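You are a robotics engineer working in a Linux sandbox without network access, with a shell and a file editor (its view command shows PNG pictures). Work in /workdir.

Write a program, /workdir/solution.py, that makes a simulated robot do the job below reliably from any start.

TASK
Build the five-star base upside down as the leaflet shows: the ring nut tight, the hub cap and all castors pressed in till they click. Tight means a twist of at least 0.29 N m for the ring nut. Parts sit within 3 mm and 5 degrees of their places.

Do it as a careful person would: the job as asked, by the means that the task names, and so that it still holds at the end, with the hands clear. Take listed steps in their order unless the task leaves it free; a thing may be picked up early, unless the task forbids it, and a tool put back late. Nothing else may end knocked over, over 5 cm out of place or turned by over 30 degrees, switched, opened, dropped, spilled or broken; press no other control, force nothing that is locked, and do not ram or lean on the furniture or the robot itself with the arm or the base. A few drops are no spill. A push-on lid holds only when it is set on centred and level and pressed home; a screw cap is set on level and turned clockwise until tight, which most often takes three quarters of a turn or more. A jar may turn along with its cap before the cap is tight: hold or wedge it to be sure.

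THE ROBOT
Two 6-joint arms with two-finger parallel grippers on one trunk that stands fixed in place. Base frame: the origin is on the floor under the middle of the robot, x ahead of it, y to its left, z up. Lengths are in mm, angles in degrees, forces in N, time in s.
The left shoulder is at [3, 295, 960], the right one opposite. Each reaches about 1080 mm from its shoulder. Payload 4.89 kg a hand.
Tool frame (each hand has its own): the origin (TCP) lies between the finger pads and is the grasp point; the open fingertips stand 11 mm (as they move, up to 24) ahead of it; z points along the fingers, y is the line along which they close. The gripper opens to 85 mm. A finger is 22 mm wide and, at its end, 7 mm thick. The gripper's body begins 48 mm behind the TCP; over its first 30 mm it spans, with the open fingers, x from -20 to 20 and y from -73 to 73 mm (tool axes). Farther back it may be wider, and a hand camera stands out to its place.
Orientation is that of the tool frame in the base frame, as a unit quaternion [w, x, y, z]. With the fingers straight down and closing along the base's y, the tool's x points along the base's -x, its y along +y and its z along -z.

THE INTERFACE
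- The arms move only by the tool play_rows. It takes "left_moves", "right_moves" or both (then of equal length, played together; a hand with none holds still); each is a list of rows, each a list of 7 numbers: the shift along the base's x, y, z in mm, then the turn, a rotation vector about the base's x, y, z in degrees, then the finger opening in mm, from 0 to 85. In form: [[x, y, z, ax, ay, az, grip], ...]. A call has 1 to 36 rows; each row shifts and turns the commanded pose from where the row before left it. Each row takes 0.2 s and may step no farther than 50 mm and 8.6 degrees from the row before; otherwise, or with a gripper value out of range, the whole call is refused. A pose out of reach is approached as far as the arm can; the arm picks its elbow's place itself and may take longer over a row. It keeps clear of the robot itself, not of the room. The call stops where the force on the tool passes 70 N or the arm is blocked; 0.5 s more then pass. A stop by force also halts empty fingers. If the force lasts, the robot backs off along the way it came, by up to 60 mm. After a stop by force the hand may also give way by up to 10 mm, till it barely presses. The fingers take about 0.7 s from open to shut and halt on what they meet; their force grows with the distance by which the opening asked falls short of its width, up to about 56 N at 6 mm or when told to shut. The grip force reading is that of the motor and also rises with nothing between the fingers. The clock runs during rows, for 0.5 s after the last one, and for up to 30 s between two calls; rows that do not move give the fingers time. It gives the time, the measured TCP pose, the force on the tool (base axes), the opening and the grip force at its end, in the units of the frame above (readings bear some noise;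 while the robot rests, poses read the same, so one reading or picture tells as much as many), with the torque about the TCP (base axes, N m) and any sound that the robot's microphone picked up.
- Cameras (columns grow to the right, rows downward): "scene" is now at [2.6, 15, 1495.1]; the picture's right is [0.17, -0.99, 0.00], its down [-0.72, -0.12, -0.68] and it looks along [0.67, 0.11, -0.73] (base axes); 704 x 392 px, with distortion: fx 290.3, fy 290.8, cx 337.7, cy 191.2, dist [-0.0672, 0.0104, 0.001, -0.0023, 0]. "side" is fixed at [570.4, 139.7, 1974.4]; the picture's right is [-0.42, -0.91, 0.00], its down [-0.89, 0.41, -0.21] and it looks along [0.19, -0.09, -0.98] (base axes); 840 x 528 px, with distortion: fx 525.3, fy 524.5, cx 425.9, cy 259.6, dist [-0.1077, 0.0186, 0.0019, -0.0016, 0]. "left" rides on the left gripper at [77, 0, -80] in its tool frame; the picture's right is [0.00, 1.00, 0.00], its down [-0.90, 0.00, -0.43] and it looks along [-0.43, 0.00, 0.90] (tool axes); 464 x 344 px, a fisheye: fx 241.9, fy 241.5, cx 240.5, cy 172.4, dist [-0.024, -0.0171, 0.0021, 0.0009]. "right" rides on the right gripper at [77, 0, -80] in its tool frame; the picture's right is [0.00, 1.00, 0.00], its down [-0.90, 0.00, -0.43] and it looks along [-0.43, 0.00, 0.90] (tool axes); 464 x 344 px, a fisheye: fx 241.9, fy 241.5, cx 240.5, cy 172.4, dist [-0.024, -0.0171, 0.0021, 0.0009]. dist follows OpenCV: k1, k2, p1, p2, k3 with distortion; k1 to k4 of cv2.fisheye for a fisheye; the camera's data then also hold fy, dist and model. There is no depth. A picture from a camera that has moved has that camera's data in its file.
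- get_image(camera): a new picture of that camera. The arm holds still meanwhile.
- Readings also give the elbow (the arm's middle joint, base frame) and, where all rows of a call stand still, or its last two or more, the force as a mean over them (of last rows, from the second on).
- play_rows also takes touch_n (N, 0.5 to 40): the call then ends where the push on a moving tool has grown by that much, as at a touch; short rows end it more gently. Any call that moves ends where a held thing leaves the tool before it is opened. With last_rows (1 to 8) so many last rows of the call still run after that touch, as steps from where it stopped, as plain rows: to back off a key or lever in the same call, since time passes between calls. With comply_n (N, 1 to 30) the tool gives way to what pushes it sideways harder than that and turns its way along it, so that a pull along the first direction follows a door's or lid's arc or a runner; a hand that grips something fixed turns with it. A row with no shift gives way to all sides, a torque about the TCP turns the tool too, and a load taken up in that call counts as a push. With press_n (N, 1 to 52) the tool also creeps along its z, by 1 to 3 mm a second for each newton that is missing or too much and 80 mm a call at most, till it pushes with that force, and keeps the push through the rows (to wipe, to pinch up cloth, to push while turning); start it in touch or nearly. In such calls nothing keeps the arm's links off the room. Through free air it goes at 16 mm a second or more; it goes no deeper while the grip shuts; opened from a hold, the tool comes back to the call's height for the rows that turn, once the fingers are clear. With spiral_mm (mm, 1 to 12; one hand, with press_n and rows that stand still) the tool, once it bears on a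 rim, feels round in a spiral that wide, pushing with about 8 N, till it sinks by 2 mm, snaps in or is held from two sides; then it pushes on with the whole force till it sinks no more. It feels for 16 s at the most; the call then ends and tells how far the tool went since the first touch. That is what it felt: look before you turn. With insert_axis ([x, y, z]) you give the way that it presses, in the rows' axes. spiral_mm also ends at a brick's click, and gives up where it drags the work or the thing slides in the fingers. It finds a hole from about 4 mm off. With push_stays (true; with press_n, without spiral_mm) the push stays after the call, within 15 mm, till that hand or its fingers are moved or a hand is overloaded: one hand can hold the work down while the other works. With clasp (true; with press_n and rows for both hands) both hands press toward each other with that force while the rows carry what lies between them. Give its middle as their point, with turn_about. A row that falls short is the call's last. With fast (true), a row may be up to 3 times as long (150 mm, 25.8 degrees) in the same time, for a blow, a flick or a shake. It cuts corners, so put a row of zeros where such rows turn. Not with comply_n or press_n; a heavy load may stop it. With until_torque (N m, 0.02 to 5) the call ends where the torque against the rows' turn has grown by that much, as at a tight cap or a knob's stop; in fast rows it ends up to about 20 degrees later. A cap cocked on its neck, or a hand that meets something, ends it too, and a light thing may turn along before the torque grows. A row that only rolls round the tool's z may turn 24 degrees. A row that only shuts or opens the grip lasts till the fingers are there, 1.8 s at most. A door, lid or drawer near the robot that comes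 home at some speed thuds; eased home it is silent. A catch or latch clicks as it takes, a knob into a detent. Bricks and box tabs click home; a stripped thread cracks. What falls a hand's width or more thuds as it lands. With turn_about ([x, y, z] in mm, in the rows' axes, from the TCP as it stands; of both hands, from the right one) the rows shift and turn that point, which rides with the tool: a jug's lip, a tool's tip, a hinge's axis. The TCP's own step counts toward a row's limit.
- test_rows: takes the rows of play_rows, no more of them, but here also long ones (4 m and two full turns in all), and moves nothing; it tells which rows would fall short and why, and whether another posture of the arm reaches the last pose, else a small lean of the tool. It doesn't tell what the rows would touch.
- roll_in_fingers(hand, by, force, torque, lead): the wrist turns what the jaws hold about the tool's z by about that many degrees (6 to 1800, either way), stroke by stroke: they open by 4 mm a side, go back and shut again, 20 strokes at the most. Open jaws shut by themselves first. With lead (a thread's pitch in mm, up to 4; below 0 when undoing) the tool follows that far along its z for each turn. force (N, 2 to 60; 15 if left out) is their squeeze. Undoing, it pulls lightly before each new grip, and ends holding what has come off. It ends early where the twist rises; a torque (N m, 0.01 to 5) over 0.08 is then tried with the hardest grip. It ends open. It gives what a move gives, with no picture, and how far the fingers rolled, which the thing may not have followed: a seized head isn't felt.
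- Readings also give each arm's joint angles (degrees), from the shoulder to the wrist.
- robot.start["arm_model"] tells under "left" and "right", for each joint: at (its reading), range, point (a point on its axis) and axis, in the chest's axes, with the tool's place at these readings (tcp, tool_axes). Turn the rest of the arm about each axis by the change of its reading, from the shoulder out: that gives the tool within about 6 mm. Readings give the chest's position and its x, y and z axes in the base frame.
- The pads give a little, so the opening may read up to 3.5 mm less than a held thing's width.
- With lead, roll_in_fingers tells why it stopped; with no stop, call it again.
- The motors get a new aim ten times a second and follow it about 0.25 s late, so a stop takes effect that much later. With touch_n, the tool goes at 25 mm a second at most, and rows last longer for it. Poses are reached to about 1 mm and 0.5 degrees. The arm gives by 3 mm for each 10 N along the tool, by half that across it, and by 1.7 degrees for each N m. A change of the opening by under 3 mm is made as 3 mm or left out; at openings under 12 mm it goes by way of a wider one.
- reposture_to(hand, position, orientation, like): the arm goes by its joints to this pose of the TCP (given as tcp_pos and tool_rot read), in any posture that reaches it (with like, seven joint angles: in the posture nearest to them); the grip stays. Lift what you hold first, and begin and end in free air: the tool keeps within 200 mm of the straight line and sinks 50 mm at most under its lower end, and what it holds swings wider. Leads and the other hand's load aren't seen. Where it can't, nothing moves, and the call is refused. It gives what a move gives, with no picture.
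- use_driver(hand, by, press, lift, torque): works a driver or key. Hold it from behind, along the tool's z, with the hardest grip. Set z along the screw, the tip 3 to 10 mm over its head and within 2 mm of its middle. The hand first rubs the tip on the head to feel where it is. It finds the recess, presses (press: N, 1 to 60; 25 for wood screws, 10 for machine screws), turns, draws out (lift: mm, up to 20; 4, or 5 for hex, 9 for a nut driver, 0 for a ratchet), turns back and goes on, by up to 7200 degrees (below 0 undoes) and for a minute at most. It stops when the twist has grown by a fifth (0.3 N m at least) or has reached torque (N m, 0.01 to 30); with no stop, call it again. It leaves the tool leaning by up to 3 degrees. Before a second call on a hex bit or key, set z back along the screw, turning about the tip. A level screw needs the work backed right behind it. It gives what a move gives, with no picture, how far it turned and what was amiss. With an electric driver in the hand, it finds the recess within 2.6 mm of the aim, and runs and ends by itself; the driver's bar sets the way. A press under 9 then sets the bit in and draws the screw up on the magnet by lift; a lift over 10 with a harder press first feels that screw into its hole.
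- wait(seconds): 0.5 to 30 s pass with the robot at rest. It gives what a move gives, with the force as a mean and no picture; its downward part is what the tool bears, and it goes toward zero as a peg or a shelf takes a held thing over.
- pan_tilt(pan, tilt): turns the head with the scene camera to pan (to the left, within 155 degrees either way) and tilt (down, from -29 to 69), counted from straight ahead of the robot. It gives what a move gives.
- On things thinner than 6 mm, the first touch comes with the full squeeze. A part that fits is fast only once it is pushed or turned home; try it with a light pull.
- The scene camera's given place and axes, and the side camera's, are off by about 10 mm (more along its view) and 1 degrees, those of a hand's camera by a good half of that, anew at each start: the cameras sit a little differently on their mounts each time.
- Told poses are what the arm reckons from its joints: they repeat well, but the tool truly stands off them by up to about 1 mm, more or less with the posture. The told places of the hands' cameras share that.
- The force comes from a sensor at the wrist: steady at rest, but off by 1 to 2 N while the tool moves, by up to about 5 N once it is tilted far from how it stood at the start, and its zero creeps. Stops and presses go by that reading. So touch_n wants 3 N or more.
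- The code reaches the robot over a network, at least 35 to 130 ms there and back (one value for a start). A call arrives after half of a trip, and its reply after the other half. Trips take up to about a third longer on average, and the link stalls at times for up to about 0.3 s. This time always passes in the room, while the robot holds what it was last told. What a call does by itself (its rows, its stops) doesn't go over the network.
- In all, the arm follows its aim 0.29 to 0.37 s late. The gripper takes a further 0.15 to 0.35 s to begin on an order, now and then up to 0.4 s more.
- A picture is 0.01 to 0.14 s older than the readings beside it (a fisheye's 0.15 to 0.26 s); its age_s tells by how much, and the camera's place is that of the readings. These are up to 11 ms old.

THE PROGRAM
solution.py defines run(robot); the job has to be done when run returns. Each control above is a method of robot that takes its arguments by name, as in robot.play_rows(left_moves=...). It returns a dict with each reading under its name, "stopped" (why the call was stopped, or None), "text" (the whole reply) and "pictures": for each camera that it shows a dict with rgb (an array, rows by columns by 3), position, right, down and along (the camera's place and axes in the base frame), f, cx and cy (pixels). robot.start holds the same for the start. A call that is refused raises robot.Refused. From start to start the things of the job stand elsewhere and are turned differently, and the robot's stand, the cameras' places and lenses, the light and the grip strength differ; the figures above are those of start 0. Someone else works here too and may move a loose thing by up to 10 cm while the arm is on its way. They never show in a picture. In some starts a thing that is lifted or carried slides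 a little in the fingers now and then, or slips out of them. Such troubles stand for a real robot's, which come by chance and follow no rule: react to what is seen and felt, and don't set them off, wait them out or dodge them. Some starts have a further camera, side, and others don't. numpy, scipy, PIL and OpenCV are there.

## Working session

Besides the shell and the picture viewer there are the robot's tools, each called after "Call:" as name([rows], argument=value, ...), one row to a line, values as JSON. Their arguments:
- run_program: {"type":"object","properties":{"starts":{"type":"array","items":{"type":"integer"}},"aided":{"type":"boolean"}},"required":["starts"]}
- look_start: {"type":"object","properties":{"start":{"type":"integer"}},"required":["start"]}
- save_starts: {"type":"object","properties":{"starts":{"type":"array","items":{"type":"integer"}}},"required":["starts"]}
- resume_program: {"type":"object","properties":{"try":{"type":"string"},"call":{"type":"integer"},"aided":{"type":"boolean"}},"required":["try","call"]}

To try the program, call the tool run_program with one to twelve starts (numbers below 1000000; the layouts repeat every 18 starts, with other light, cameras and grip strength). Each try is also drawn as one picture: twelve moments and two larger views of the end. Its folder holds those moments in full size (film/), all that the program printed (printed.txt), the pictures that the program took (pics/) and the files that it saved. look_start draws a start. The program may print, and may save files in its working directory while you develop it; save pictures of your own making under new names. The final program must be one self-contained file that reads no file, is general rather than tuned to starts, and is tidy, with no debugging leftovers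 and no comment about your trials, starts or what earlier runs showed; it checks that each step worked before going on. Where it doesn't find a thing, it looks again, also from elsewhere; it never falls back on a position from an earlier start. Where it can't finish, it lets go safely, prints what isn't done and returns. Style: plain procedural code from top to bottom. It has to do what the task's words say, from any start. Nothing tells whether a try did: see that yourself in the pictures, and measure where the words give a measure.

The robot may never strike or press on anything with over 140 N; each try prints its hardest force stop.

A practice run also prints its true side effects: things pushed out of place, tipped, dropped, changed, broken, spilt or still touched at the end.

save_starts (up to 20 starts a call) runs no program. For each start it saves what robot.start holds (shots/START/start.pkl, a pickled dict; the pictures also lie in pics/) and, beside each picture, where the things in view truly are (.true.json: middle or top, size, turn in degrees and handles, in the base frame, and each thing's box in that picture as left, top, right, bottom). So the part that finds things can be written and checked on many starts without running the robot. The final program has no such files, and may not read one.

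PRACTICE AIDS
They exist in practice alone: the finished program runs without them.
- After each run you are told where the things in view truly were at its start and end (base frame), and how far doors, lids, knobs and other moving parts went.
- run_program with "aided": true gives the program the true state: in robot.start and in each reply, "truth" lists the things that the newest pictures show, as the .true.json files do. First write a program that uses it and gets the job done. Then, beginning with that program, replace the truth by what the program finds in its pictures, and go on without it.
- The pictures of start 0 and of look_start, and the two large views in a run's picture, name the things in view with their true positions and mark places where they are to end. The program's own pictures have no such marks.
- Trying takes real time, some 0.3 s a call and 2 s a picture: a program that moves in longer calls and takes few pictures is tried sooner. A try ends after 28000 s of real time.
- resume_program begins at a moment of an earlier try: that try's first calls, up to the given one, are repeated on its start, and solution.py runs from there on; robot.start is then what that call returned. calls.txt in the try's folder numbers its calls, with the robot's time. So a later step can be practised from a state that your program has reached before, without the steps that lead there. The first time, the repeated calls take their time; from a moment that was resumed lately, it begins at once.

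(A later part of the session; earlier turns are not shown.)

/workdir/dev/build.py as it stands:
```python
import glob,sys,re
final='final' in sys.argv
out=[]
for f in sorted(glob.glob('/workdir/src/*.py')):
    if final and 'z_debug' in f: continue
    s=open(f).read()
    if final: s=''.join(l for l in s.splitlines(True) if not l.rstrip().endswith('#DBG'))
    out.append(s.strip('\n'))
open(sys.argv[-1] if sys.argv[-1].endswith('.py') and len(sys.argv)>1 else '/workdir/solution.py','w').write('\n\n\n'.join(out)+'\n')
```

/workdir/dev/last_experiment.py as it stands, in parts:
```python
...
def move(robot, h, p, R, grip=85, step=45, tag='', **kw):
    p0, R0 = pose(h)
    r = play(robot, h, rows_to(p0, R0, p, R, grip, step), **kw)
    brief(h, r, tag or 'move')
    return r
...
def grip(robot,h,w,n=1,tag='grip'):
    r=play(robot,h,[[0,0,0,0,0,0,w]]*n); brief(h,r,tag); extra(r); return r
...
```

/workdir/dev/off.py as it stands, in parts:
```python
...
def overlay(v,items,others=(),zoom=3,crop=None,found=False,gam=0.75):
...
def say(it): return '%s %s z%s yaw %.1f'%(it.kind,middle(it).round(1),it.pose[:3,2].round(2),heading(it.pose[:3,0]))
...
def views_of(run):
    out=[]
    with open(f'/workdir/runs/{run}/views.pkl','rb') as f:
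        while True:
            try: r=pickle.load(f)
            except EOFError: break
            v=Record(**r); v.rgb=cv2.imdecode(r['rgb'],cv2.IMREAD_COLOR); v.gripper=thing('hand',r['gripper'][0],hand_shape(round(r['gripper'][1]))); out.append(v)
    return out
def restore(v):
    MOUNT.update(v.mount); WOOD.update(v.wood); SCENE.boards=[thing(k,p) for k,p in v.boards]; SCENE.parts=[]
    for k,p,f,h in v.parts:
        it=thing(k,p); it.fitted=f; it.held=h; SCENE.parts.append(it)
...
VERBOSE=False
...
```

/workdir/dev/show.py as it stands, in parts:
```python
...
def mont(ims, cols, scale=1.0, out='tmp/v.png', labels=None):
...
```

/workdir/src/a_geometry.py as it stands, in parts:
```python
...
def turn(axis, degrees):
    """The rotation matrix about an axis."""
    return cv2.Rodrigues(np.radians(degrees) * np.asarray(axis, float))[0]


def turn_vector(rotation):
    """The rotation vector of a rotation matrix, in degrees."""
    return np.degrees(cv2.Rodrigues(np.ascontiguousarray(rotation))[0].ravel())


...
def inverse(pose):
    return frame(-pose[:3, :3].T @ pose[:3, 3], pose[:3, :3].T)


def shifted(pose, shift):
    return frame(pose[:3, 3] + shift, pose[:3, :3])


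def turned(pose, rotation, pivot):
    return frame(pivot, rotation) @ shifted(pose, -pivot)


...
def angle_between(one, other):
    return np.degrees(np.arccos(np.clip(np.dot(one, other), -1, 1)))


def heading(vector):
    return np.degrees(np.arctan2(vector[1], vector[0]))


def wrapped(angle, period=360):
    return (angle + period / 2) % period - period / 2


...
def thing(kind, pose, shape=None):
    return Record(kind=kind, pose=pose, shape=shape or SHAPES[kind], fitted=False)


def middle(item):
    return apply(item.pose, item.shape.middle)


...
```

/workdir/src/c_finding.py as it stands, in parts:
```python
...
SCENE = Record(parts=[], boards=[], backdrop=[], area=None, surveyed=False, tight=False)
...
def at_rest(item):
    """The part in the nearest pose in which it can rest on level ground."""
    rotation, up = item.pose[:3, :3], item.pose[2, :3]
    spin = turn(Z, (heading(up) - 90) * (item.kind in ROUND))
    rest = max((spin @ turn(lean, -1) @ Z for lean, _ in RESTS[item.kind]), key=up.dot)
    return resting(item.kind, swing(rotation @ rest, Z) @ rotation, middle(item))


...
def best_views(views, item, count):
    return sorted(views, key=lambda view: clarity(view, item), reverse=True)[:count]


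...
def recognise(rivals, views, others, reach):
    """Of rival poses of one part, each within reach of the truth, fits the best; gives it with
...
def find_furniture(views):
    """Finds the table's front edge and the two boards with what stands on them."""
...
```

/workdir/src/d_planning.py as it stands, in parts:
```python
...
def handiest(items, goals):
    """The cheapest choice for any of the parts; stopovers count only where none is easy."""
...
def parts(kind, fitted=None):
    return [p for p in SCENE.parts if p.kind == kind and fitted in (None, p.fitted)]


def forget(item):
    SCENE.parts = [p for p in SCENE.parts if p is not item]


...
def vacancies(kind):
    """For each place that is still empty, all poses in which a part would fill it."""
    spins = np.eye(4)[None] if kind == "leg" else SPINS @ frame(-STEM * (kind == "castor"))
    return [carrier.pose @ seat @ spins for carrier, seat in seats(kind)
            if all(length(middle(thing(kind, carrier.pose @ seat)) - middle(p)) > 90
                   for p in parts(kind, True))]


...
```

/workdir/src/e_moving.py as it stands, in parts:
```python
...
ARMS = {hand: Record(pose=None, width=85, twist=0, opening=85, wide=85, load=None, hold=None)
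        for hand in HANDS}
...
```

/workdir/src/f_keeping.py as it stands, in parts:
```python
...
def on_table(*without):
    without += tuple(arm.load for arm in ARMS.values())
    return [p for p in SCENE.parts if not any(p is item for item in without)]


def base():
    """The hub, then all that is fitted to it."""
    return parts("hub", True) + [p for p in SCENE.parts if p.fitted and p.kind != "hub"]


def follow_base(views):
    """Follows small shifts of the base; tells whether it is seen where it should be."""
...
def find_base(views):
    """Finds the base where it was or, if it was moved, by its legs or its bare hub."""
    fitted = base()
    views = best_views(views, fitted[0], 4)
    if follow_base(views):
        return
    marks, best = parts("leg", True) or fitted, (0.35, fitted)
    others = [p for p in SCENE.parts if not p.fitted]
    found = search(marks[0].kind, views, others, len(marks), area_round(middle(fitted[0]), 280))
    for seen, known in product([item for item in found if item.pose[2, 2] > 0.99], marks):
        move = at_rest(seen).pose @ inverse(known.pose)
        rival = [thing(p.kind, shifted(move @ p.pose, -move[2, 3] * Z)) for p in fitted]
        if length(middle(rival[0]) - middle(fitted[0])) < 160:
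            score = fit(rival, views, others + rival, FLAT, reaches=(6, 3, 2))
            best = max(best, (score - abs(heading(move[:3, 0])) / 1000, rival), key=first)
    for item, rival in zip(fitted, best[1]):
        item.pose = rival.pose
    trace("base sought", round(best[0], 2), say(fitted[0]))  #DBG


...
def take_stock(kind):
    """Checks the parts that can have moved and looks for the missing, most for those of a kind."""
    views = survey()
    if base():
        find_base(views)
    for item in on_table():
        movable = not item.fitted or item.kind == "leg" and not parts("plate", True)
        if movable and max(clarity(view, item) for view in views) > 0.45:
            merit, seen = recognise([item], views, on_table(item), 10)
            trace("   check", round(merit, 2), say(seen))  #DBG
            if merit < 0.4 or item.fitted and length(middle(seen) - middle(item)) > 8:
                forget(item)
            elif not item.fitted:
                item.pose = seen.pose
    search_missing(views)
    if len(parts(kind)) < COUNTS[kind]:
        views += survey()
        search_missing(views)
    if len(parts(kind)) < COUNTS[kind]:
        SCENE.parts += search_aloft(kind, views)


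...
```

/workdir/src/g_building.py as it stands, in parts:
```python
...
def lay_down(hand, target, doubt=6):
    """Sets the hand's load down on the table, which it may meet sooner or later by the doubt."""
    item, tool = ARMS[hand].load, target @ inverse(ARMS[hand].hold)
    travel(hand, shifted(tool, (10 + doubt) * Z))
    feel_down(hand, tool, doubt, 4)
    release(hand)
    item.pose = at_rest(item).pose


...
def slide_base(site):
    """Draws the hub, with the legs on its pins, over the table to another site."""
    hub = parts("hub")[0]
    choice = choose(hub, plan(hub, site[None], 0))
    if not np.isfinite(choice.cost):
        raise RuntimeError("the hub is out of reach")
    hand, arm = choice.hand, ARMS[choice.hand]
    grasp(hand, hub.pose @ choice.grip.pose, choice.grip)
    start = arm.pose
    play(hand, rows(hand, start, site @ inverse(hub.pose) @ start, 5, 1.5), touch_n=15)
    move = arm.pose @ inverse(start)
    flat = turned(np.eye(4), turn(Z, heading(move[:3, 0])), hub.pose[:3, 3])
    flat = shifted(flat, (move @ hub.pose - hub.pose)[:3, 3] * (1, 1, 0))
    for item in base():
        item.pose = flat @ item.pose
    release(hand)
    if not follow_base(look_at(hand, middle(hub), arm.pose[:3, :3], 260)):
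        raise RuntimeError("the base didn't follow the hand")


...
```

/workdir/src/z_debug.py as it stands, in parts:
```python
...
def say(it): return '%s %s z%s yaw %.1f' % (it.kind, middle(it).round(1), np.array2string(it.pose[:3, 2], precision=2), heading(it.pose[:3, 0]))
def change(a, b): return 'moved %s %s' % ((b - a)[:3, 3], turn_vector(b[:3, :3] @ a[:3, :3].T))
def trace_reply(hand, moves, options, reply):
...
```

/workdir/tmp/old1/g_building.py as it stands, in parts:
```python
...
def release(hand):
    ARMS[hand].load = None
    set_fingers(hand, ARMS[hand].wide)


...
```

```bash
cd /workdir && cat > tmp/t35.py <<'E'
exec(open('dev/off.py').read())
V=views_of('010_start13'); restore(V[34]); b=SCENE.boards; find_furniture(V[:8]); VERBOSE=True
ARMS['left'].load=None
W=V[34:42]
print([say(p) for p in SCENE.parts if p.kind in('leg','hub')], [p.fitted for p in SCENE.parts if p.kind in('leg','hub')])
E
grep -n -E "MISHAP|stock|base" runs/010_start13/log.txt | head -30; python3 tmp/t35.py
```

```text
38:  54.3 stock 0 {'hub': 1, 'plate': 1, 'leg': 5, 'castor': 5, 'nut': 1, 'bush': 5, 'cap': 1}
70: 110.0 base 0.77 moved [0.2 0.6 0. ] [-0.   0.   0.1]
78: 119.6 base 0.92 moved [ 0. -0.  0.] [ 0.  -0.  -0.1]
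93: 136.1 base 0.9 moved [ 0.7 -0.8 -0. ] [0.  0.  0.3]
101: 146.5 base 0.89 moved [-0.1  0.5  0. ] [ 0.  -0.  -0.1]
116: 163.6 base 0.8 moved [-0.6  0.1 -0. ] [-0.   0.  -0.1]
124: 174.1 base 0.96 moved [-0.3 -0.4 -0. ] [0.  0.  0.2]
137: 188.9 MISHAP the leg slipped out of the fingers
157: 214.7 base 0.13 moved [-0.4 -2.7 -0. ] [ 0.  -0.  -0.3]
158: 214.7 base sought 0.68 hub [767.2 143.6 776.7] z[0. 0. 1.] yaw 4.3
159: 214.7 stock 0 {'hub': 1, 'plate': 1, 'leg': 5, 'castor': 5, 'nut': 1, 'bush': 5, 'cap': 1}
174: 243.3 base 0.68 moved [-0.   1.3 -0. ] [-0.   0.  -1.1]
182: 253.3 base 0.86 moved [-0.2  0.   0. ] [0.  0.  0.2]
197: 270.6 base 0.45 moved [ 0.5 -0.5 -0. ] [-0.  -0.   0.1]
206: 284.0 base 0.37 moved [ 0.1 -0.5 -0. ] [-0.   0.   0.3]
221: 301.4 base 0.72 moved [ 0.4  0.6 -0. ] [0.  0.  0.2]
229: 312.3 base 0.66 moved [-0.2 -0.3 -0. ] [-0.   0.  -0.2]
244: 328.3 base 0.68 moved [ 0.2  0.3 -0. ] [0.  0.  0.2]
252: 336.9 base 0.69 moved [-0.5 -0.3 -0. ] [-0.   0.  -0.3]
293: 413.0 base 0.67 moved [ 0.1 -0.3 -0. ] [-0.   0.   0.1]
301: 423.7 MISHAP the left hand was held up on its way
320: 447.6 base 0.62 moved [ 0.  -0.1 -0. ] [-0.   0.   0.3]
321: 447.6 stock 0 {'hub': 1, 'plate': 1, 'leg': 5, 'castor': 5, 'nut': 1, 'bush': 5, 'cap': 0}
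340: 479.4 base 0.59 moved [-0. -0. -0.] [-0.  0.  0.]
341: 479.4 stock 1 {'hub': 1, 'plate': 1, 'leg': 5, 'castor': 5, 'nut': 1, 'bush': 5, 'cap': 0}
360: 507.4 base 0.59 moved [-0. -0. -0.] [-0.  0.  0.]
361: 507.4 stock 2 {'hub': 1, 'plate': 1, 'leg': 5, 'castor': 5, 'nut': 1, 'bush': 5, 'cap': 0}
362: 507.4 MISHAP no loose cap is in sight
381: 536.5 base 0.62 moved [ 0.2 -0.1 -0. ] [-0.  0. -0.]
382: 536.5 stock 0 {'hub': 1, 'plate': 1, 'leg': 5, 'castor': 5, 'nut': 1, 'bush': 5, 'cap': 0}
['hub [766.4 174.3 776.7] z[0. 0. 1.] yaw 80.3', 'leg [826.1  54.  754.9] z[0. 0. 1.] yaw -63.4', 'leg [789.3 306.8 754.9] z[0. 0. 1.] yaw 80.1', 'leg [738.8 729.4 763.9] z[0. 0. 1.] yaw -0.2', 'leg [705.3 304.8 802.7] z[0. 0. 1.] yaw -78.9', 'leg [898.5 193.6 754.8] z[0. 0. 1.] yaw 8.4'] [np.True_, True, True, False, False, True]
```

```bash
cd /workdir && cat > tmp/t35.py <<'E'
exec(open('dev/off.py').read())
V=views_of('010_start13'); restore(V[34]); find_furniture(V[:8]); VERBOSE=True
def change(a, b): return 'moved %s %s' % ((b - a)[:3, 3], turn_vector(b[:3, :3] @ a[:3, :3].T))
forget([p for p in SCENE.parts if p.kind=='leg' and middle(p)[2]>790][0])
W=V[34:42]; survey=lambda:list(W); t0=time.time()
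take_stock('leg'); print(time.time()-t0)
for p in parts('leg')+parts('hub'): print(say(p),p.fitted)
leg=[p for p in parts('leg',False) if middle(p)[1]<600][0]
m,s=recognise([leg],V[42:44],on_table(leg),16); print(m,say(s))
c=handiest([leg],np.concatenate(vacancies('leg'))); print(c.target, angle_between((c.target@c.grip.pose)[:3,2],-Z))
mont([overlay(v,SCENE.parts,zoom=1.4) for v in best_views(W,leg,2)],2)
E
python3 tmp/t35.py
```

```text
base 0.12 moved [-0.25 -2.09  0.  ] [ 0.   -0.   -0.31]
   search 0 0.78 leg [901.  152.5 754.9] z[0. 0. 1.] yaw 3.9
   search 0 0.54 leg [692.4 408.4 757.6] z[-0.97 -0.26 -0.01] yaw -75.0
   search 0 0.79 leg [807.4 271.6 754.9] z[-0. -0.  1.] yaw 71.5
base sought 0.6 hub [767.6 144.1 777.5] z[ 0. -0.  1.] yaw 75.6
   check 0.88 plate [949.8 686.9 757.9] z[ 0. -0.  1.] yaw -0.3
   check 0.73 leg [818.1  19.9 754.9] z[ 0. -0.  1.] yaw -66.8
   check 0.82 leg [807.4 271.6 754.9] z[-0. -0.  1.] yaw 71.5
   check 0.81 leg [739.1 729.6 763.9] z[0. 0. 1.] yaw -0.1
   check 0.82 leg [901.  152.5 754.9] z[0. 0. 1.] yaw 3.9
   check 0.65 castor [ 845.  -407.5  770.2] z[-0.58 -0.82 -0.02] yaw 144.9
   check 0.68 castor [ 868.5 -261.9  809. ] z[-0.02  0.52  0.85] yaw 90.1
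   check 0.62 castor [961.5 -77.7 761.9] z[ 0.99 -0.13 -0.02] yaw -97.7
   check 0.63 castor [ 706.8 -226.7  771. ] z[-0.99 -0.15  0.01] yaw 98.8
   check 0.61 castor [594.9 -90.5 762.2] z[-0.94  0.35  0.  ] yaw 69.4
   check 0.89 nut [949.6 569.7 757.9] z[ 0. -0.  1.] yaw -0.2
   check 0.69 bush [ 620.1 -346.2  753.6] z[-0. -0.  1.] yaw 0.4
   check 0.72 bush [ 669.2 -152.9  762.6] z[-0. -0.  1.] yaw 0.2
   check 0.73 bush [ 732.9 -110.   762.6] z[0. 0. 1.] yaw 0.3
   check 0.69 bush [ 673.7 -311.7  762.6] z[-0. -0.  1.] yaw 0.1
   check 0.78 bush [ 813.6 -113.3  762.6] z[-0.  0.  1.] yaw -0.2
   check 0.81 cap [867.3 404.1 750.5] z[ 0. -0.  1.] yaw 0.5
   search 0 0.69 leg [691.6 406.1 761.2] z[-0.97 -0.26 -0.03] yaw -75.0
stock {'hub': 1, 'plate': 1, 'leg': 5, 'castor': 5, 'nut': 1, 'bush': 5, 'cap': 1}
14.929450988769531
leg [817.3  19.3 755.7] z[ 0. -0.  1.] yaw -68.1 True
leg [801.2 274.2 755.7] z[ 0. -0.  1.] yaw 75.4 True
leg [739.1 729.6 763.9] z[0. 0. 1.] yaw -0.1 False
leg [900.8 152.5 755.6] z[ 0. -0.  1.] yaw 3.7 True
leg [691.6 406.1 761.2] z[-0.97 -0.26 -0.03] yaw -75.0 False
hub [767.6 144.1 777.5] z[ 0. -0.  1.] yaw 75.6 True
0.8033285274536343 leg [691.1 408.9 759.8] z[-0.97 -0.26  0.02] yaw -74.9
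choice left 11.4 False 88 leg [691.6 406.1 761.2] z[-0.97 -0.26 -0.03] yaw -75.0
[[  1.     0.     0.   570.77]
 [  0.     0.82  -0.57  25.57]
 [  0.     0.57   0.82 753.22]
 [  0.     0.     0.     1.  ]] 55.00000000000001
```

View /workdir/tmp/v.png

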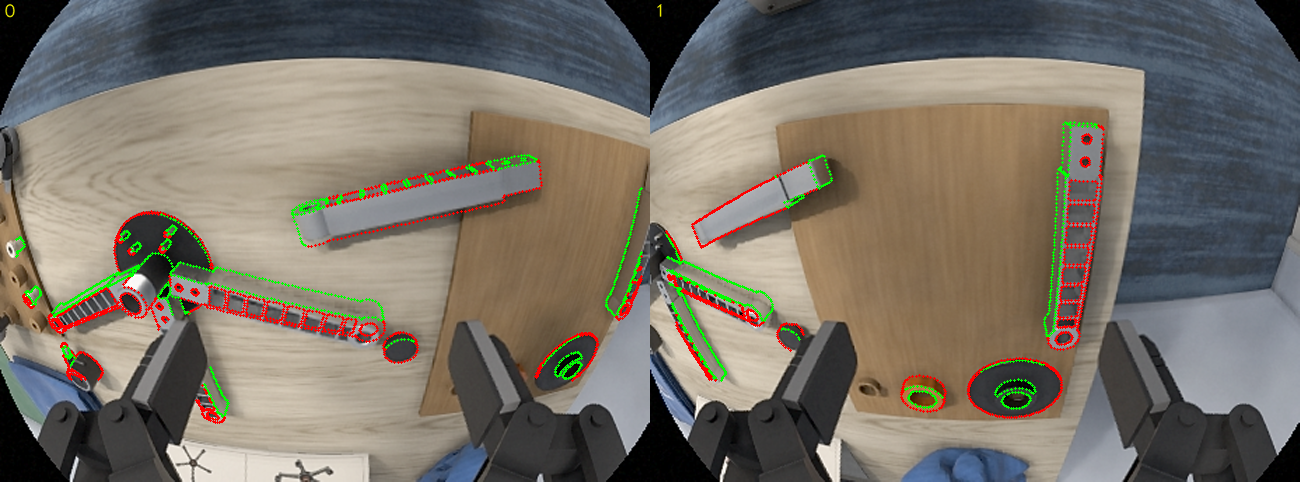

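```bash
cd /workdir && python3 - <<'E'
p='src/a_geometry.py'; s=open(p).read()
s=s.replace('''def wrapped(''','''def level_move(start, end):
    """The slide and turn on the table that takes one pose to another."""
    rotation = turn(Z, heading((end @ inverse(start))[:3, 0]))
    return shifted(turned(np.eye(4), rotation, start[:3, 3]), (end - start)[:3, 3] * (1, 1, 0))


def wrapped(''')
open(p,'w').write(s)
p='src/f_keeping.py'; s=open(p).read()
s=s.replace('''        move = at_rest(seen).pose @ inverse(known.pose)
        rival = [thing(p.kind, shifted(move @ p.pose, -move[2, 3] * Z)) for p in fitted]
''','''        move = level_move(known.pose, seen.pose)
        rival = [thing(p.kind, move @ p.pose) for p in fitted]
''').replace('''            elif not item.fitted:
                item.pose = seen.pose
''','''            item.pose = level_move(item.pose, seen.pose) @ item.pose if item.fitted else seen.pose
''')
open(p,'w').write(s)
p='src/g_building.py'; s=open(p).read()
old=s[s.index("    move = arm.pose @ inverse(start)"):s.index("    release(hand)\n    if not follow_base(look_at")]
s=s.replace(old,'''    for item in base():
        item.pose = level_move(start, arm.pose) @ item.pose
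''')
open(p,'w').write(s)
E
python3 tmp/t35.py | tail -14 | head -8; python3 dev/build.py
```

```text
stock {'hub': 1, 'plate': 1, 'leg': 5, 'castor': 5, 'nut': 1, 'bush': 5, 'cap': 1}
13.943748474121094
leg [818.1  19.9 754.9] z[ 0. -0.  1.] yaw -66.8 True
leg [807.4 271.6 754.9] z[ 0. -0.  1.] yaw 71.5 True
leg [739.1 729.6 763.9] z[0. 0. 1.] yaw -0.1 False
leg [901.  152.5 754.8] z[ 0. -0.  1.] yaw 3.9 True
leg [691.6 406.1 761.2] z[-0.97 -0.26 -0.03] yaw -75.0 False
hub [767.8 144.  776.7] z[ 0. -0.  1.] yaw 75.6 True
```

Call:
run_program(starts=[16,17,19,21])

```text
start 16: the program ran to its end; ended at 1466 s after 677 calls; force stops 0; side effects: star castor3 is still touched; picture: runs/011_start16/film.png
truly, at the start (base frame, mm): star base hub middle [873.0, 182.0, 777.0], turned -60.0 degrees; star base leg middle [739.0, 730.0, 764.0], turned 0.0 degrees; castor bush middle [663.0, -71.0, 753.0], turned 53.0 degrees; star base leg middle [739.0, 668.0, 764.0], turned 0.0 degrees; castor bush middle [653.0, -247.0, 762.0], turned -160.0 degrees; star base leg middle [739.0, 606.0, 764.0], turned 0.0 degrees; castor bush middle [742.0, -81.0, 753.0], turned -89.0 degrees; star base leg middle [739.0, 544.0, 764.0], turned 0.0 degrees; castor bush middle [827.0, -313.0, 762.0], turned 7.0 degrees; star base leg middle [739.0, 482.0, 764.0], turned 0.0 degrees; castor bush middle [636.0, -301.0, 753.0], turned 101.0 degrees; clamp plate middle [950.0, 688.0, 758.0], turned -90.0 degrees; soft tread castor middle [788.0, -196.0, 771.0], turned 88.0 degrees; soft tread castor middle [678.0, -187.0, 771.0], turned 157.0 degrees; soft tread castor middle [649.0, -419.0, 762.0], turned -18.0 degrees; soft tread castor middle [923.0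, -87.0, 762.0], turned 80.0 degrees
truly, at the end (base frame, mm): star base hub middle [786.0, 182.0, 777.0], turned -66.0 degrees; star base leg middle [655.0, 210.0, 755.0], turned 168.0 degrees; castor bush middle [765.0, 409.0, 763.0], turned 85.0 degrees; star base leg middle [719.0, 65.0, 755.0], turned -120.0 degrees; castor bush middle [995.0, 273.0, 763.0], turned -174.0 degrees; star base leg middle [774.0, 315.0, 755.0], turned 95.0 degrees; castor bush middle [562.0, 229.0, 763.0], turned -62.0 degrees; star base leg middle [875.0, 83.0, 755.0], turned -48.0 degrees; castor bush middle [938.0, 13.0, 763.0], turned -22.0 degrees; star base leg middle [909.0, 235.0, 755.0], turned 24.0 degrees; castor bush middle [671.0, -16.0, 763.0], turned 157.0 degrees; clamp plate middle [786.0, 181.0, 779.0], turned -126.0 degrees; soft tread castor middle [788.0, -196.0, 771.0], turned 88.0 degrees; soft tread castor middle [678.0, -187.0, 771.0], turned 157.0 degrees; soft tread castor middle [997.0, 291.0, 797.0], turned 85.0 degrees; soft tread castor middle [943.0, 32.0, 837.0], turned 72.0 degrees
Mishap: the castor didn't go into its place.
Mishap: the fingers met something on their way down.
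Mishap: the castor has turned in the fingers.
Mishap: the castor has turned in the fingers.
Mishap: the castor has turned in the fingers.
Mishap: the castor has turned in the fingers.
Mishap: the castor has turned in the fingers.
py", line 1644, in run
    undone = build()
  File "solution.py", line 1616, in build
    if not persist(kind, lambda: len(parts(kind, True)) == COUNTS[kind], lambda: advance(kind)):
           ~~~~~~~^^^^^^^^^^^^^^^^^^^^^^^^^^^^^^^^^^^^^^^^^^^^^^^^^^^^^^^^^^^^^^^^^^^^^^^^^^^^^
  File "solution.py", line 1606, in persist
    trace_mishap(mishap)  #DBG
    ~~~~~~~~~~~~^^^^^^^^
  File "solution.py", line 1671, in trace_mishap
    if DEBUG.mishaps > 6 or DEBUG.t > 1900: raise KeyError("debug abort")
                                            ^^^^^^^^^^^^^^^^^^^^^^^^^^^^^
KeyError: 'debug abort'

t 1466.4

start 17: the program ran to its end; ended at 1392 s after 849 calls; force stops 0; side effects: none; picture: runs/011_start17/film.png
truly, at the start (base frame, mm): star base hub middle [891.0, 217.0, 777.0], turned -114.0 degrees; star base leg middle [774.0, 765.0, 764.0], turned 0.0 degrees; castor bush middle [858.0, -6.0, 753.0], turned -150.0 degrees; star base leg middle [774.0, 703.0, 764.0], turned 0.0 degrees; castor bush middle [770.0, -81.0, 762.0], turned 22.0 degrees; star base leg middle [774.0, 641.0, 764.0], turned 0.0 degrees; castor bush middle [792.0, -21.0, 753.0], turned -42.0 degrees; star base leg middle [774.0, 579.0, 764.0], turned 0.0 degrees; castor bush middle [779.0, -284.0, 762.0], turned 29.0 degrees; star base leg middle [774.0, 517.0, 764.0], turned 0.0 degrees; castor bush middle [727.0, -252.0, 762.0], turned -93.0 degrees; clamp plate middle [985.0, 723.0, 758.0], turned -90.0 degrees; soft tread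 castor middle [822.0, -169.0, 771.0], turned -149.0 degrees; soft tread castor middle [675.0, -17.0, 762.0], turned -42.0 degrees; soft tread castor middle [851.0, -366.0, 771.0], turned -96.0 degrees; soft tread castor middle [929.0, -66.0, 771.0], turned -142.0 degrees
truly, at the end (base frame, mm): star base hub middle [811.0, 218.0, 777.0], turned -102.0 degrees; star base leg middle [721.0, 317.0, 755.0], turned 132.0 degrees; castor bush middle [807.0, -36.0, 753.0], turned -97.0 degrees; star base leg middle [688.0, 163.0, 755.0], turned -156.0 degrees; castor bush middle [602.0, 126.0, 763.0], turned 48.0 degrees; star base leg middle [879.0, 334.0, 755.0], turned 60.0 degrees; castor bush middle [926.0, 415.0, 763.0], turned -5.0 degrees; star base leg middle [824.0, 84.0, 755.0], turned -85.0 degrees; castor bush middle [833.0, -9.0, 763.0], turned 42.0 degrees; star base leg middle [943.0, 189.0, 755.0], turned -13.0 degrees; castor bush middle [657.0, 387.0, 763.0], turned -11.0 degrees; clamp plate middle [812.0, 217.0, 779.0], turned -135.0 degrees; soft tread castor middle [822.0, -169.0, 771.0], turned -149.0 degrees; soft tread castor middle [675.0, -17.0, 762.0], turned -42.0 degrees; soft tread castor middle [851.0, -366.0, 771.0], turned -96.0 degrees; soft tread castor middle [929.0, -66.0, 771.0], turned -142.0 degrees
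Mishap: the ring nut doesn't get tight.
Mishap: the ring nut doesn't get tight.
Mishap: there is no way to take the bush to its place.
Mishap: there is no way to take the bush to its place.
Mishap: there is no way to take the bush to its place.
Mishap: there is no way to take the bush to its place.
Mishap: there is no way to take the bush to its place.
py", line 1644, in run
    undone = build()
  File "solution.py", line 1616, in build
    if not persist(kind, lambda: len(parts(kind, True)) == COUNTS[kind], lambda: advance(kind)):
           ~~~~~~~^^^^^^^^^^^^^^^^^^^^^^^^^^^^^^^^^^^^^^^^^^^^^^^^^^^^^^^^^^^^^^^^^^^^^^^^^^^^^
  File "solution.py", line 1606, in persist
    trace_mishap(mishap)  #DBG
    ~~~~~~~~~~~~^^^^^^^^
  File "solution.py", line 1671, in trace_mishap
    if DEBUG.mishaps > 6 or DEBUG.t > 1900: raise KeyError("debug abort")
                                            ^^^^^^^^^^^^^^^^^^^^^^^^^^^^^
KeyError: 'debug abort'

t 1391.8

start 19: the program ran to its end; ended at 1286 s after 622 calls; force stops 0; side effects: star castor2 is still touched; picture: runs/011_start19/film.png
truly, at the start (base frame, mm): star base hub middle [813.0, 196.0, 777.0], turned -74.0 degrees; star base leg middle [703.0, 765.0, 764.0], turned 0.0 degrees; castor bush middle [712.0, -78.0, 762.0], turned -50.0 degrees; star base leg middle [703.0, 703.0, 764.0], turned 0.0 degrees; castor bush middle [637.0, -158.0, 762.0], turned -58.0 degrees; star base leg middle [703.0, 641.0, 764.0], turned 0.0 degrees; castor bush middle [614.0, -74.0, 762.0], turned -84.0 degrees; star base leg middle [703.0, 579.0, 764.0], turned 0.0 degrees; castor bush middle [717.0, -308.0, 762.0], turned 119.0 degrees; star base leg middle [632.0, 447.0, 761.0], turned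 -57.0 degrees; castor bush middle [653.0, -291.0, 762.0], turned 163.0 degrees; clamp plate middle [914.0, 723.0, 758.0], turned -90.0 degrees; soft tread castor middle [788.0, -149.0, 771.0], turned -78.0 degrees; soft tread castor middle [692.0, -194.0, 771.0], turned -4.0 degrees; soft tread castor middle [817.0, -354.0, 771.0], turned 89.0 degrees; soft tread castor middle [886.0, -87.0, 767.0], turned 159.0 degrees
truly, at the end (base frame, mm): star base hub middle [731.0, 222.0, 777.0], turned -79.0 degrees; star base leg middle [640.0, 124.0, 755.0], turned -133.0 degrees; castor bush middle [759.0, 448.0, 763.0], turned -16.0 degrees; star base leg middle [747.0, 355.0, 755.0], turned 83.0 degrees; castor bush middle [843.0, 23.0, 763.0], turned -84.0 degrees; star base leg middle [797.0, 105.0, 755.0], turned -61.0 degrees; castor bush middle [524.0, 318.0, 763.0], turned -53.0 degrees; star base leg middle [863.0, 248.0, 755.0], turned 11.0 degrees; castor bush middle [576.0, 54.0, 763.0], turned 140.0 degrees; star base leg middle [610.0, 278.0, 755.0], turned 155.0 degrees; castor bush middle [955.0, 266.0, 763.0], turned -96.0 degrees; clamp plate middle [731.0, 222.0, 779.0], turned 130.0 degrees; soft tread castor middle [788.0, -149.0, 771.0], turned -78.0 degrees; soft tread castor middle [692.0, -194.0, 771.0], turned -4.0 degrees; soft tread castor middle [953.0, 284.0, 839.0], turned 86.0 degrees; soft tread castor middle [886.0, -87.0, 767.0], turned 159.0 degrees
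Mishap: the base isn't where it was.
Mishap: the base isn't where it was.
Mishap: the castor has turned in the fingers.
Mishap: the castor has turned in the fingers.
Mishap: the castor has turned in the fingers.
Mishap: the castor has turned in the fingers.
Mishap: the castor has turned in the fingers.
py", line 1644, in run
    undone = build()
  File "solution.py", line 1616, in build
    if not persist(kind, lambda: len(parts(kind, True)) == COUNTS[kind], lambda: advance(kind)):
           ~~~~~~~^^^^^^^^^^^^^^^^^^^^^^^^^^^^^^^^^^^^^^^^^^^^^^^^^^^^^^^^^^^^^^^^^^^^^^^^^^^^^
  File "solution.py", line 1606, in persist
    trace_mishap(mishap)  #DBG
    ~~~~~~~~~~~~^^^^^^^^
  File "solution.py", line 1671, in trace_mishap
    if DEBUG.mishaps > 6 or DEBUG.t > 1900: raise KeyError("debug abort")
                                            ^^^^^^^^^^^^^^^^^^^^^^^^^^^^^
KeyError: 'debug abort'

t 1286.2

start 21: the program ran to its end; ended at 1383 s after 682 calls; force stops 0; side effects: star castor3 is still touched; picture: runs/011_start21/film.png
truly, at the start (base frame, mm): star base hub middle [804.0, 267.0, 777.0], turned -82.0 degrees; star base leg middle [668.0, 801.0, 764.0], turned 0.0 degrees; castor bush middle [546.0, -110.0, 753.0], turned 28.0 degrees; star base leg middle [668.0, 739.0, 764.0], turned 0.0 degrees; castor bush middle [677.0, -175.0, 762.0], turned -45.0 degrees; star base leg middle [668.0, 677.0, 764.0], turned 0.0 degrees; castor bush middle [564.0, -166.0, 753.0], turned 178.0 degrees; star base leg middle [668.0, 615.0, 764.0], turned 0.0 degrees; castor bush middle [565.0, -294.0, 753.0], turned 162.0 degrees; star base leg middle [668.0, 553.0, 764.0], turned 0.0 degrees; castor bush middle [602.0, -386.0, 753.0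], turned -91.0 degrees; clamp plate middle [879.0, 759.0, 758.0], turned -90.0 degrees; soft tread castor middle [689.0, 18.0, 762.0], turned 34.0 degrees; soft tread castor middle [595.0, -4.0, 763.0], turned -17.0 degrees; soft tread castor middle [654.0, -269.0, 771.0], turned 11.0 degrees; soft tread castor middle [815.0, 11.0, 762.0], turned 73.0 degrees
truly, at the end (base frame, mm): star base hub middle [692.0, 253.0, 777.0], turned -79.0 degrees; star base leg middle [570.0, 309.0, 755.0], turned 155.0 degrees; castor bush middle [916.0, 297.0, 763.0], turned 56.0 degrees; star base leg middle [601.0, 154.0, 755.0], turned -133.0 degrees; castor bush middle [719.0, 480.0, 763.0], turned 2.0 degrees; star base leg middle [708.0, 386.0, 755.0], turned 83.0 degrees; castor bush middle [538.0, 85.0, 763.0], turned -177.0 degrees; star base leg middle [758.0, 136.0, 755.0], turned -61.0 degrees; castor bush middle [485.0, 349.0, 763.0], turned -154.0 degrees; star base leg middle [824.0, 279.0, 755.0], turned 11.0 degrees; castor bush middle [804.0, 55.0, 763.0], turned -158.0 degrees; clamp plate middle [692.0, 253.0, 779.0], turned -124.0 degrees; soft tread castor middle [546.0, 101.0, 797.0], turned 63.0 degrees; soft tread castor middle [917.0, 314.0, 797.0], turned 86.0 degrees; soft tread castor middle [654.0, -269.0, 771.0], turned 11.0 degrees; soft tread castor middle [807.0, 76.0, 839.0], turned 76.0 degrees
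Mishap: the base isn't where it was.
Mishap: the castor has turned in the fingers.
Mishap: the castor has turned in the fingers.
Mishap: the castor has turned in the fingers.
Mishap: the castor has turned in the fingers.
Mishap: the castor has turned in the fingers.
Mishap: the castor has turned in the fingers.
py", line 1644, in run
    undone = build()
  File "solution.py", line 1616, in build
    if not persist(kind, lambda: len(parts(kind, True)) == COUNTS[kind], lambda: advance(kind)):
           ~~~~~~~^^^^^^^^^^^^^^^^^^^^^^^^^^^^^^^^^^^^^^^^^^^^^^^^^^^^^^^^^^^^^^^^^^^^^^^^^^^^^
  File "solution.py", line 1606, in persist
    trace_mishap(mishap)  #DBG
    ~~~~~~~~~~~~^^^^^^^^
  File "solution.py", line 1671, in trace_mishap
    if DEBUG.mishaps > 6 or DEBUG.t > 1900: raise KeyError("debug abort")
                                            ^^^^^^^^^^^^^^^^^^^^^^^^^^^^^
KeyError: 'debug abort'

t 1383.3
```

```bash
cd /workdir; ls; ls runs | tail -20; wc -l src/*; cat src/a_geometry.py
```

```text
dev
pics
runs
shots
solution.py
src
start0
tmp
007_start10
007_start11
007_start2
007_start3
007_start4
007_start5
007_start6
007_start7
007_start8
007_start9
008_start0
009_start0
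010_start12
010_start13
010_start14
010_start15
011_start16
011_start17
011_start19
011_start21
  264 src/a_geometry.py
  168 src/b_vision.py
  266 src/c_finding.py
  334 src/d_planning.py
  156 src/e_moving.py
  156 src/f_keeping.py
  291 src/g_building.py
   29 src/z_debug.py
 1664 total
"""Builds the five-star base upside down, in the order of the leaflet.

Every part is a small model of convex prisms. The hand cameras find the parts by these models,
and the same models keep the hands clear. Lengths are in mm, angles in degrees, forces in N.
"""
from functools import lru_cache
from itertools import cycle, product
from operator import attrgetter, itemgetter
from types import SimpleNamespace as Record

import cv2
import numpy as np

# ---------------------------------------------------------------------------------- geometry

X, Y, Z = np.eye(3)
first = itemgetter(0)


def turn(axis, degrees):
    """The rotation matrix about an axis."""
    return cv2.Rodrigues(np.radians(degrees) * np.asarray(axis, float))[0]


def turn_vector(rotation):
    """The rotation vector of a rotation matrix, in degrees."""
    return np.degrees(cv2.Rodrigues(np.ascontiguousarray(rotation))[0].ravel())


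def swing(start, end):
    """The smallest rotation that takes one unit vector to another."""
    axis = np.cross(start, end)
    return turn(unit(axis), np.degrees(np.arctan2(length(axis), np.dot(start, end))))


def frame(place=(0, 0, 0), rotation=np.eye(3)):
    pose = np.eye(4)
    pose[:3, :3], pose[:3, 3] = rotation, place
    return pose


def inverse(pose):
    return frame(-pose[:3, :3].T @ pose[:3, 3], pose[:3, :3].T)


def shifted(pose, shift):
    return frame(pose[:3, 3] + shift, pose[:3, :3])


def turned(pose, rotation, pivot):
    return frame(pivot, rotation) @ shifted(pose, -pivot)


def apply(pose, points):
    return points @ pose[:3, :3].T + pose[:3, 3]


def length(vectors):
    return np.sqrt(np.sum(np.square(vectors), axis=-1))


def unit(vectors):
    return vectors / (length(vectors)[..., None] + 1e-12)


def angle_between(one, other):
    return np.degrees(np.arccos(np.clip(np.dot(one, other), -1, 1)))


def heading(vector):
    return np.degrees(np.arctan2(vector[1], vector[0]))


def level_move(start, end):
    """The slide and turn on the table that takes one pose to another."""
    rotation = turn(Z, heading((end @ inverse(start))[:3, 0]))
    return shifted(turned(np.eye(4), rotation, start[:3, 3]), (end - start)[:3, 3] * (1, 1, 0))


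def wrapped(angle, period=360):
    return (angle + period / 2) % period - period / 2


# ------------------------------------------------------------------------------------ models

TABLE, BOARD, BLACK, GREY, ALLOY, MIRROR, PALE, POCKET, HOLE, WHITE, ORANGE, HAND = range(12)
SHINY = -1                              # looks like alloy where it faces up, else like a mirror
# How each paint may look: its least and most brightness and its warmth of colour (the table has
# 1 of each), then how far it passes for colourless, dark, white and orange.
LOOKS = np.array([(0.6, 1.0, 1, 0, 0, 0, 0), (0.35, 0.55, 1.2, 0, 0, 0, 0),
                  (0.05, 0.3, 0, 1, 1, 0, 0), (0.35, 0.8, 0, 1, 0.1, 0, 0),
                  (0.45, 1.3, 0, 1, 0, 0.3, 0), (0.1, 1.3, np.nan, 0, 0, 0, 0),
                  (0.1, 1.3, np.nan, 0.7, 0, 0.4, 0), (0.2, 0.44, 0, 1, 0.4, 0, 0),
                  (0, 0.04, np.nan, 0.7, 0.4, 0, 0), (1.01, 1.4, 0.3, 0.9, 0, 0.9, 0),
                  (0.32, 0.7, 3, 0, 0, 0, 1), (0.05, 0.7, 0, 0, 0, 0, 0)])


def prism(outline, low, high, paint, sides=None, pose=np.eye(4)):
    """A convex outline (anticlockwise) drawn out from low to high along the pose's z."""
    outline = np.asarray(outline, float)
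    count = len(outline)
    lower, upper = (np.c_[outline, np.full(count, z)] for z in (low, high))
    normals = np.r_[unit(np.cross(np.roll(lower, -1, 0) - lower, Z)), [-Z, Z]] @ pose[:3, :3].T
    lower, upper = apply(pose, lower), apply(pose, upper)
    edges = []
    for i in range(count):
        j = (i + 1) % count
        edges.append((upper[i], upper[j], normals[i], normals[-1]))
        if high - low > 0.5:
            edges.append((lower[i], lower[j], normals[i], normals[-2]))
            edges.append((lower[j], upper[j], normals[i], normals[j]))
    samples = []
    for start, end, one, other in edges:
        pieces = max(1, round(length(end - start) / 3.5))
        samples += [(start + (end - start) * (k + 0.5) / pieces, unit(end - start), one, other)
                    for k in range(pieces)]
    return Record(normals=normals, offsets=np.sum(normals * np.r_[lower, lower[:1], upper[:1]], 1),
                  paints=[paint if sides is None else sides] * count + [paint] * 2,
                  samples=np.array(samples), corners=np.r_[lower, upper])


def circle(radius, x=0, y=0):
    count = 2 * int(np.clip(3.6 * np.sqrt(radius), 5, 30))
    angles = np.arange(count) * 2 * np.pi / count
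    radius *= 1 + (np.pi / count) ** 2 / 3
    return np.c_[x + radius * np.cos(angles), y + radius * np.sin(angles)]


def taper(start, end, half_start, half_end):
    return [(start, -half_start), (end, -half_end), (end, half_end), (start, half_start)]


def box(x0, x1, y0, y1):
    return [(x0, y0), (x1, y0), (x1, y1), (x0, y1)]


def mark(outline, height, paint, pose=np.eye(4)):
    """A flat patch on a face: the mouth of a hole or of a pocket."""
    return prism(outline, height - 0.1, height + 0.1, paint, pose=pose)


def solid(*prisms, middle=None):
    corners = np.concatenate([p.corners for p in prisms])
    middle = (corners.min(0) + corners.max(0)) / 2 if middle is None else np.array(middle, float)
    samples = np.concatenate([p.samples for p in prisms])
    return Record(normals=np.concatenate([p.normals for p in prisms]).astype(np.float32),
                  offsets=np.concatenate([p.offsets for p in prisms]).astype(np.float32),
                  paints=np.concatenate([p.paints for p in prisms]),
                  firsts=np.cumsum([0] + [len(p.paints) for p in prisms[:-1]]),
                  prisms=prisms, samples=samples, corners=corners, middle=middle,
                  radius=length(corners - middle).max())


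def rail(x):
    """Half the width of a leg's beam, x from its first hole."""
    return 15.1 - (x - 30) * 0.0186


PIN, SOCKET = 34.4, 194.4   # from the hub's axis to a leg's first hole, and on to its socket
STEM = np.array([19.7, 0, -56.4])       # the tip of a castor's stem, from between its wheels
STAR = [turn(Z, 72 * k) for k in range(5)]
FLIP = frame(rotation=turn(X, 180))
AXLE = frame(rotation=turn(X, -90))
HOOD = [(28.2 * np.cos(a), 28.2 * np.sin(a)) for a in np.radians(np.linspace(66, 207, 12))]

# Each part has z up as it sits in the finished base, and its origin on its axis.
SHAPES = {
    "hub": solid(prism(circle(62), 0, 4, BLACK), prism(circle(17.1), 4, 49.5, BLACK),
                 prism(circle(17.1), 49.5, 71.3, ALLOY), mark(circle(11.6), 73.3, HOLE),
                 *[prism(circle(3.2, *(spoke @ X * radius)[:2]), 4, 19.6, SHINY)
                   for spoke in STAR for radius in (PIN, PIN + 18.1)]),
    "leg": solid(prism(taper(-10, 30.2, 13, 13), 5, 29.8, SHINY),
                 prism(taper(30, 186, rail(30), rail(186)), 0, 29.8, SHINY),
                 prism(circle(16, SOCKET), 0, 29.8, SHINY),
                 mark(circle(8.45, SOCKET), 29.8, POCKET),
                 mark(circle(3.8), 29.8, HOLE), mark(circle(3.8, 18.1), 29.8, HOLE),
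                 *[mark(taper(x, min(x + 16.3, 179), rail(x) - 3.25, rail(x + 16) - 3.25), 29.8,
                        POCKET) for x in 33.5 + 19.4 * np.arange(8)]),
    "plate": solid(prism(circle(59.6), 0, 3.4, BLACK), prism(circle(24.9), 3.4, 17.8, BLACK),
                   mark(circle(17.6), 17.8, MIRROR)),
    "nut": solid(prism(circle(27.3), 0, 17.6, ORANGE), mark(circle(17.7), 17.6, MIRROR),
                 mark(circle(17.7), 0, MIRROR, FLIP)),
    "cap": solid(prism(circle(10), 0, 10.5, BLACK), prism(circle(18.6), 10.5, 21, BLACK)),
    "bush": solid(prism(circle(7.85), 0, 20, WHITE, PALE),
                  prism(circle(11.9), 20, 27, WHITE, PALE),
                  mark(circle(5.6), 27, HOLE), mark(circle(5.6), 0, HOLE, FLIP)),
    "castor": solid(prism(circle(24.5), 6.6, 21, GREY, pose=AXLE),
                    prism(circle(24.5), -21, -6.6, GREY, pose=AXLE),
                    prism(circle(18.85), -22, 22, BLACK, pose=AXLE),
                    prism(HOOD, -20.5, 20.5, BLACK, pose=AXLE),
                    prism(circle(9, STEM[0]), -36.3, -5, BLACK),
                    prism(circle(5, STEM[0]), STEM[2], -36.3, ALLOY, PALE), middle=(0, 0, 0)),
    "leg board": solid(prism(box(-203, 203, -150, 150), 0, 9, BOARD),
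                       prism(circle(16, 130, -108), 9, 22, BOARD)),
    "castor board": solid(prism(box(-129, 129, -151, 151), 0, 9, BOARD),
                          *[prism(circle(14, x, y), 9, 31, BOARD)
                            for x, y in ((95, 113), (95, 13), (10, 113), (10, 13), (10, -87))],
                          *[prism(circle(5, -80, y), 9, 27, BOARD) for y in range(-110, 120, 56)]),
}


def thing(kind, pose, shape=None):
    return Record(kind=kind, pose=pose, shape=shape or SHAPES[kind], fitted=False)


def middle(item):
    return apply(item.pose, item.shape.middle)


def corners(item):
    return apply(item.pose, item.shape.corners)


def skin(item):
    """Points on a part, in its own frame."""
    return item.shape.samples[::4, 0]


def blocks(items, floor=0):
    """The corners of each prism of the things that stands higher than the floor."""
    every = (apply(item.pose, part.corners) for item in items for part in item.shape.prisms)
    return [block for block in every if block[:, 2].max() > floor]


def cast(items, eye, rays):
    """Distance, paint and surface normal where each unit ray from the eye first meets a thing."""
    far, paint, normal = np.full(len(rays), np.inf), np.full(len(rays), TABLE), 0 * rays + Z
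    for item in items:
        shape, towards = item.shape, middle(item) - eye
        near = np.flatnonzero(towards @ towards - (rays @ towards) ** 2 < shape.radius ** 2)
        if not len(near):
            continue
        slope = (rays[near] @ item.pose[:3, :3]).astype(np.float32) @ shape.normals.T
        room = shape.offsets - shape.normals @ apply(inverse(item.pose), eye).astype(np.float32)
        reach = room / np.where(slope == 0, np.float32(1e-9), slope)
        entries = np.where(slope < 0, reach, -np.inf)
        enter = np.maximum.reduceat(entries, shape.firsts, axis=1)
        leave = np.minimum.reduceat(np.where(slope < 0, np.inf, reach), shape.firsts, axis=1)
        enter = np.where((enter < leave) & (enter > 0), enter, np.inf).min(1)
        hit = enter < far[near]
        face = np.argmax(entries[hit] == enter[hit, None], axis=1)
        near = near[hit]
        far[near], paint[near] = enter[hit], shape.paints[face]
        normal[near] = shape.normals[face] @ item.pose[:3, :3].T
    return far, np.where(paint == SHINY, np.where(normal[:, 2] > 0.7, ALLOY, MIRROR), paint), normal


def fingertip(opening):
    """How far the fingertips stand ahead of the TCP."""
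    return np.sqrt(57.15 ** 2 - (opening / 2 - 5.1) ** 2) - 32.2


@lru_cache
def hand_shape(opening):
    """The fingers, their links and the gripper's body in the tool frame."""
    half, tip = opening / 2, fingertip(opening)
    parts = [prism(circle(38), -150, -72, HAND), prism(box(-20, 20, -14, 14), -72, -50, HAND)]
    for side in (1, -1):
        pose = frame(rotation=np.array([side * Y, Z, side * X]).T)
        pad = [(half, tip), (half, tip - 38), (half + 15, tip - 38), (half + 7.5, tip)]
        link = [(half + 6, tip - 38), (half, tip - 45), (5, -75), (50, -92),
                (half + 32, tip - 53), (half + 28, tip - 44)]
        parts += [prism(pad, -11, 11, HAND, pose=pose), prism(link, -18, 18, HAND, pose=pose)]
    return solid(*parts)
```

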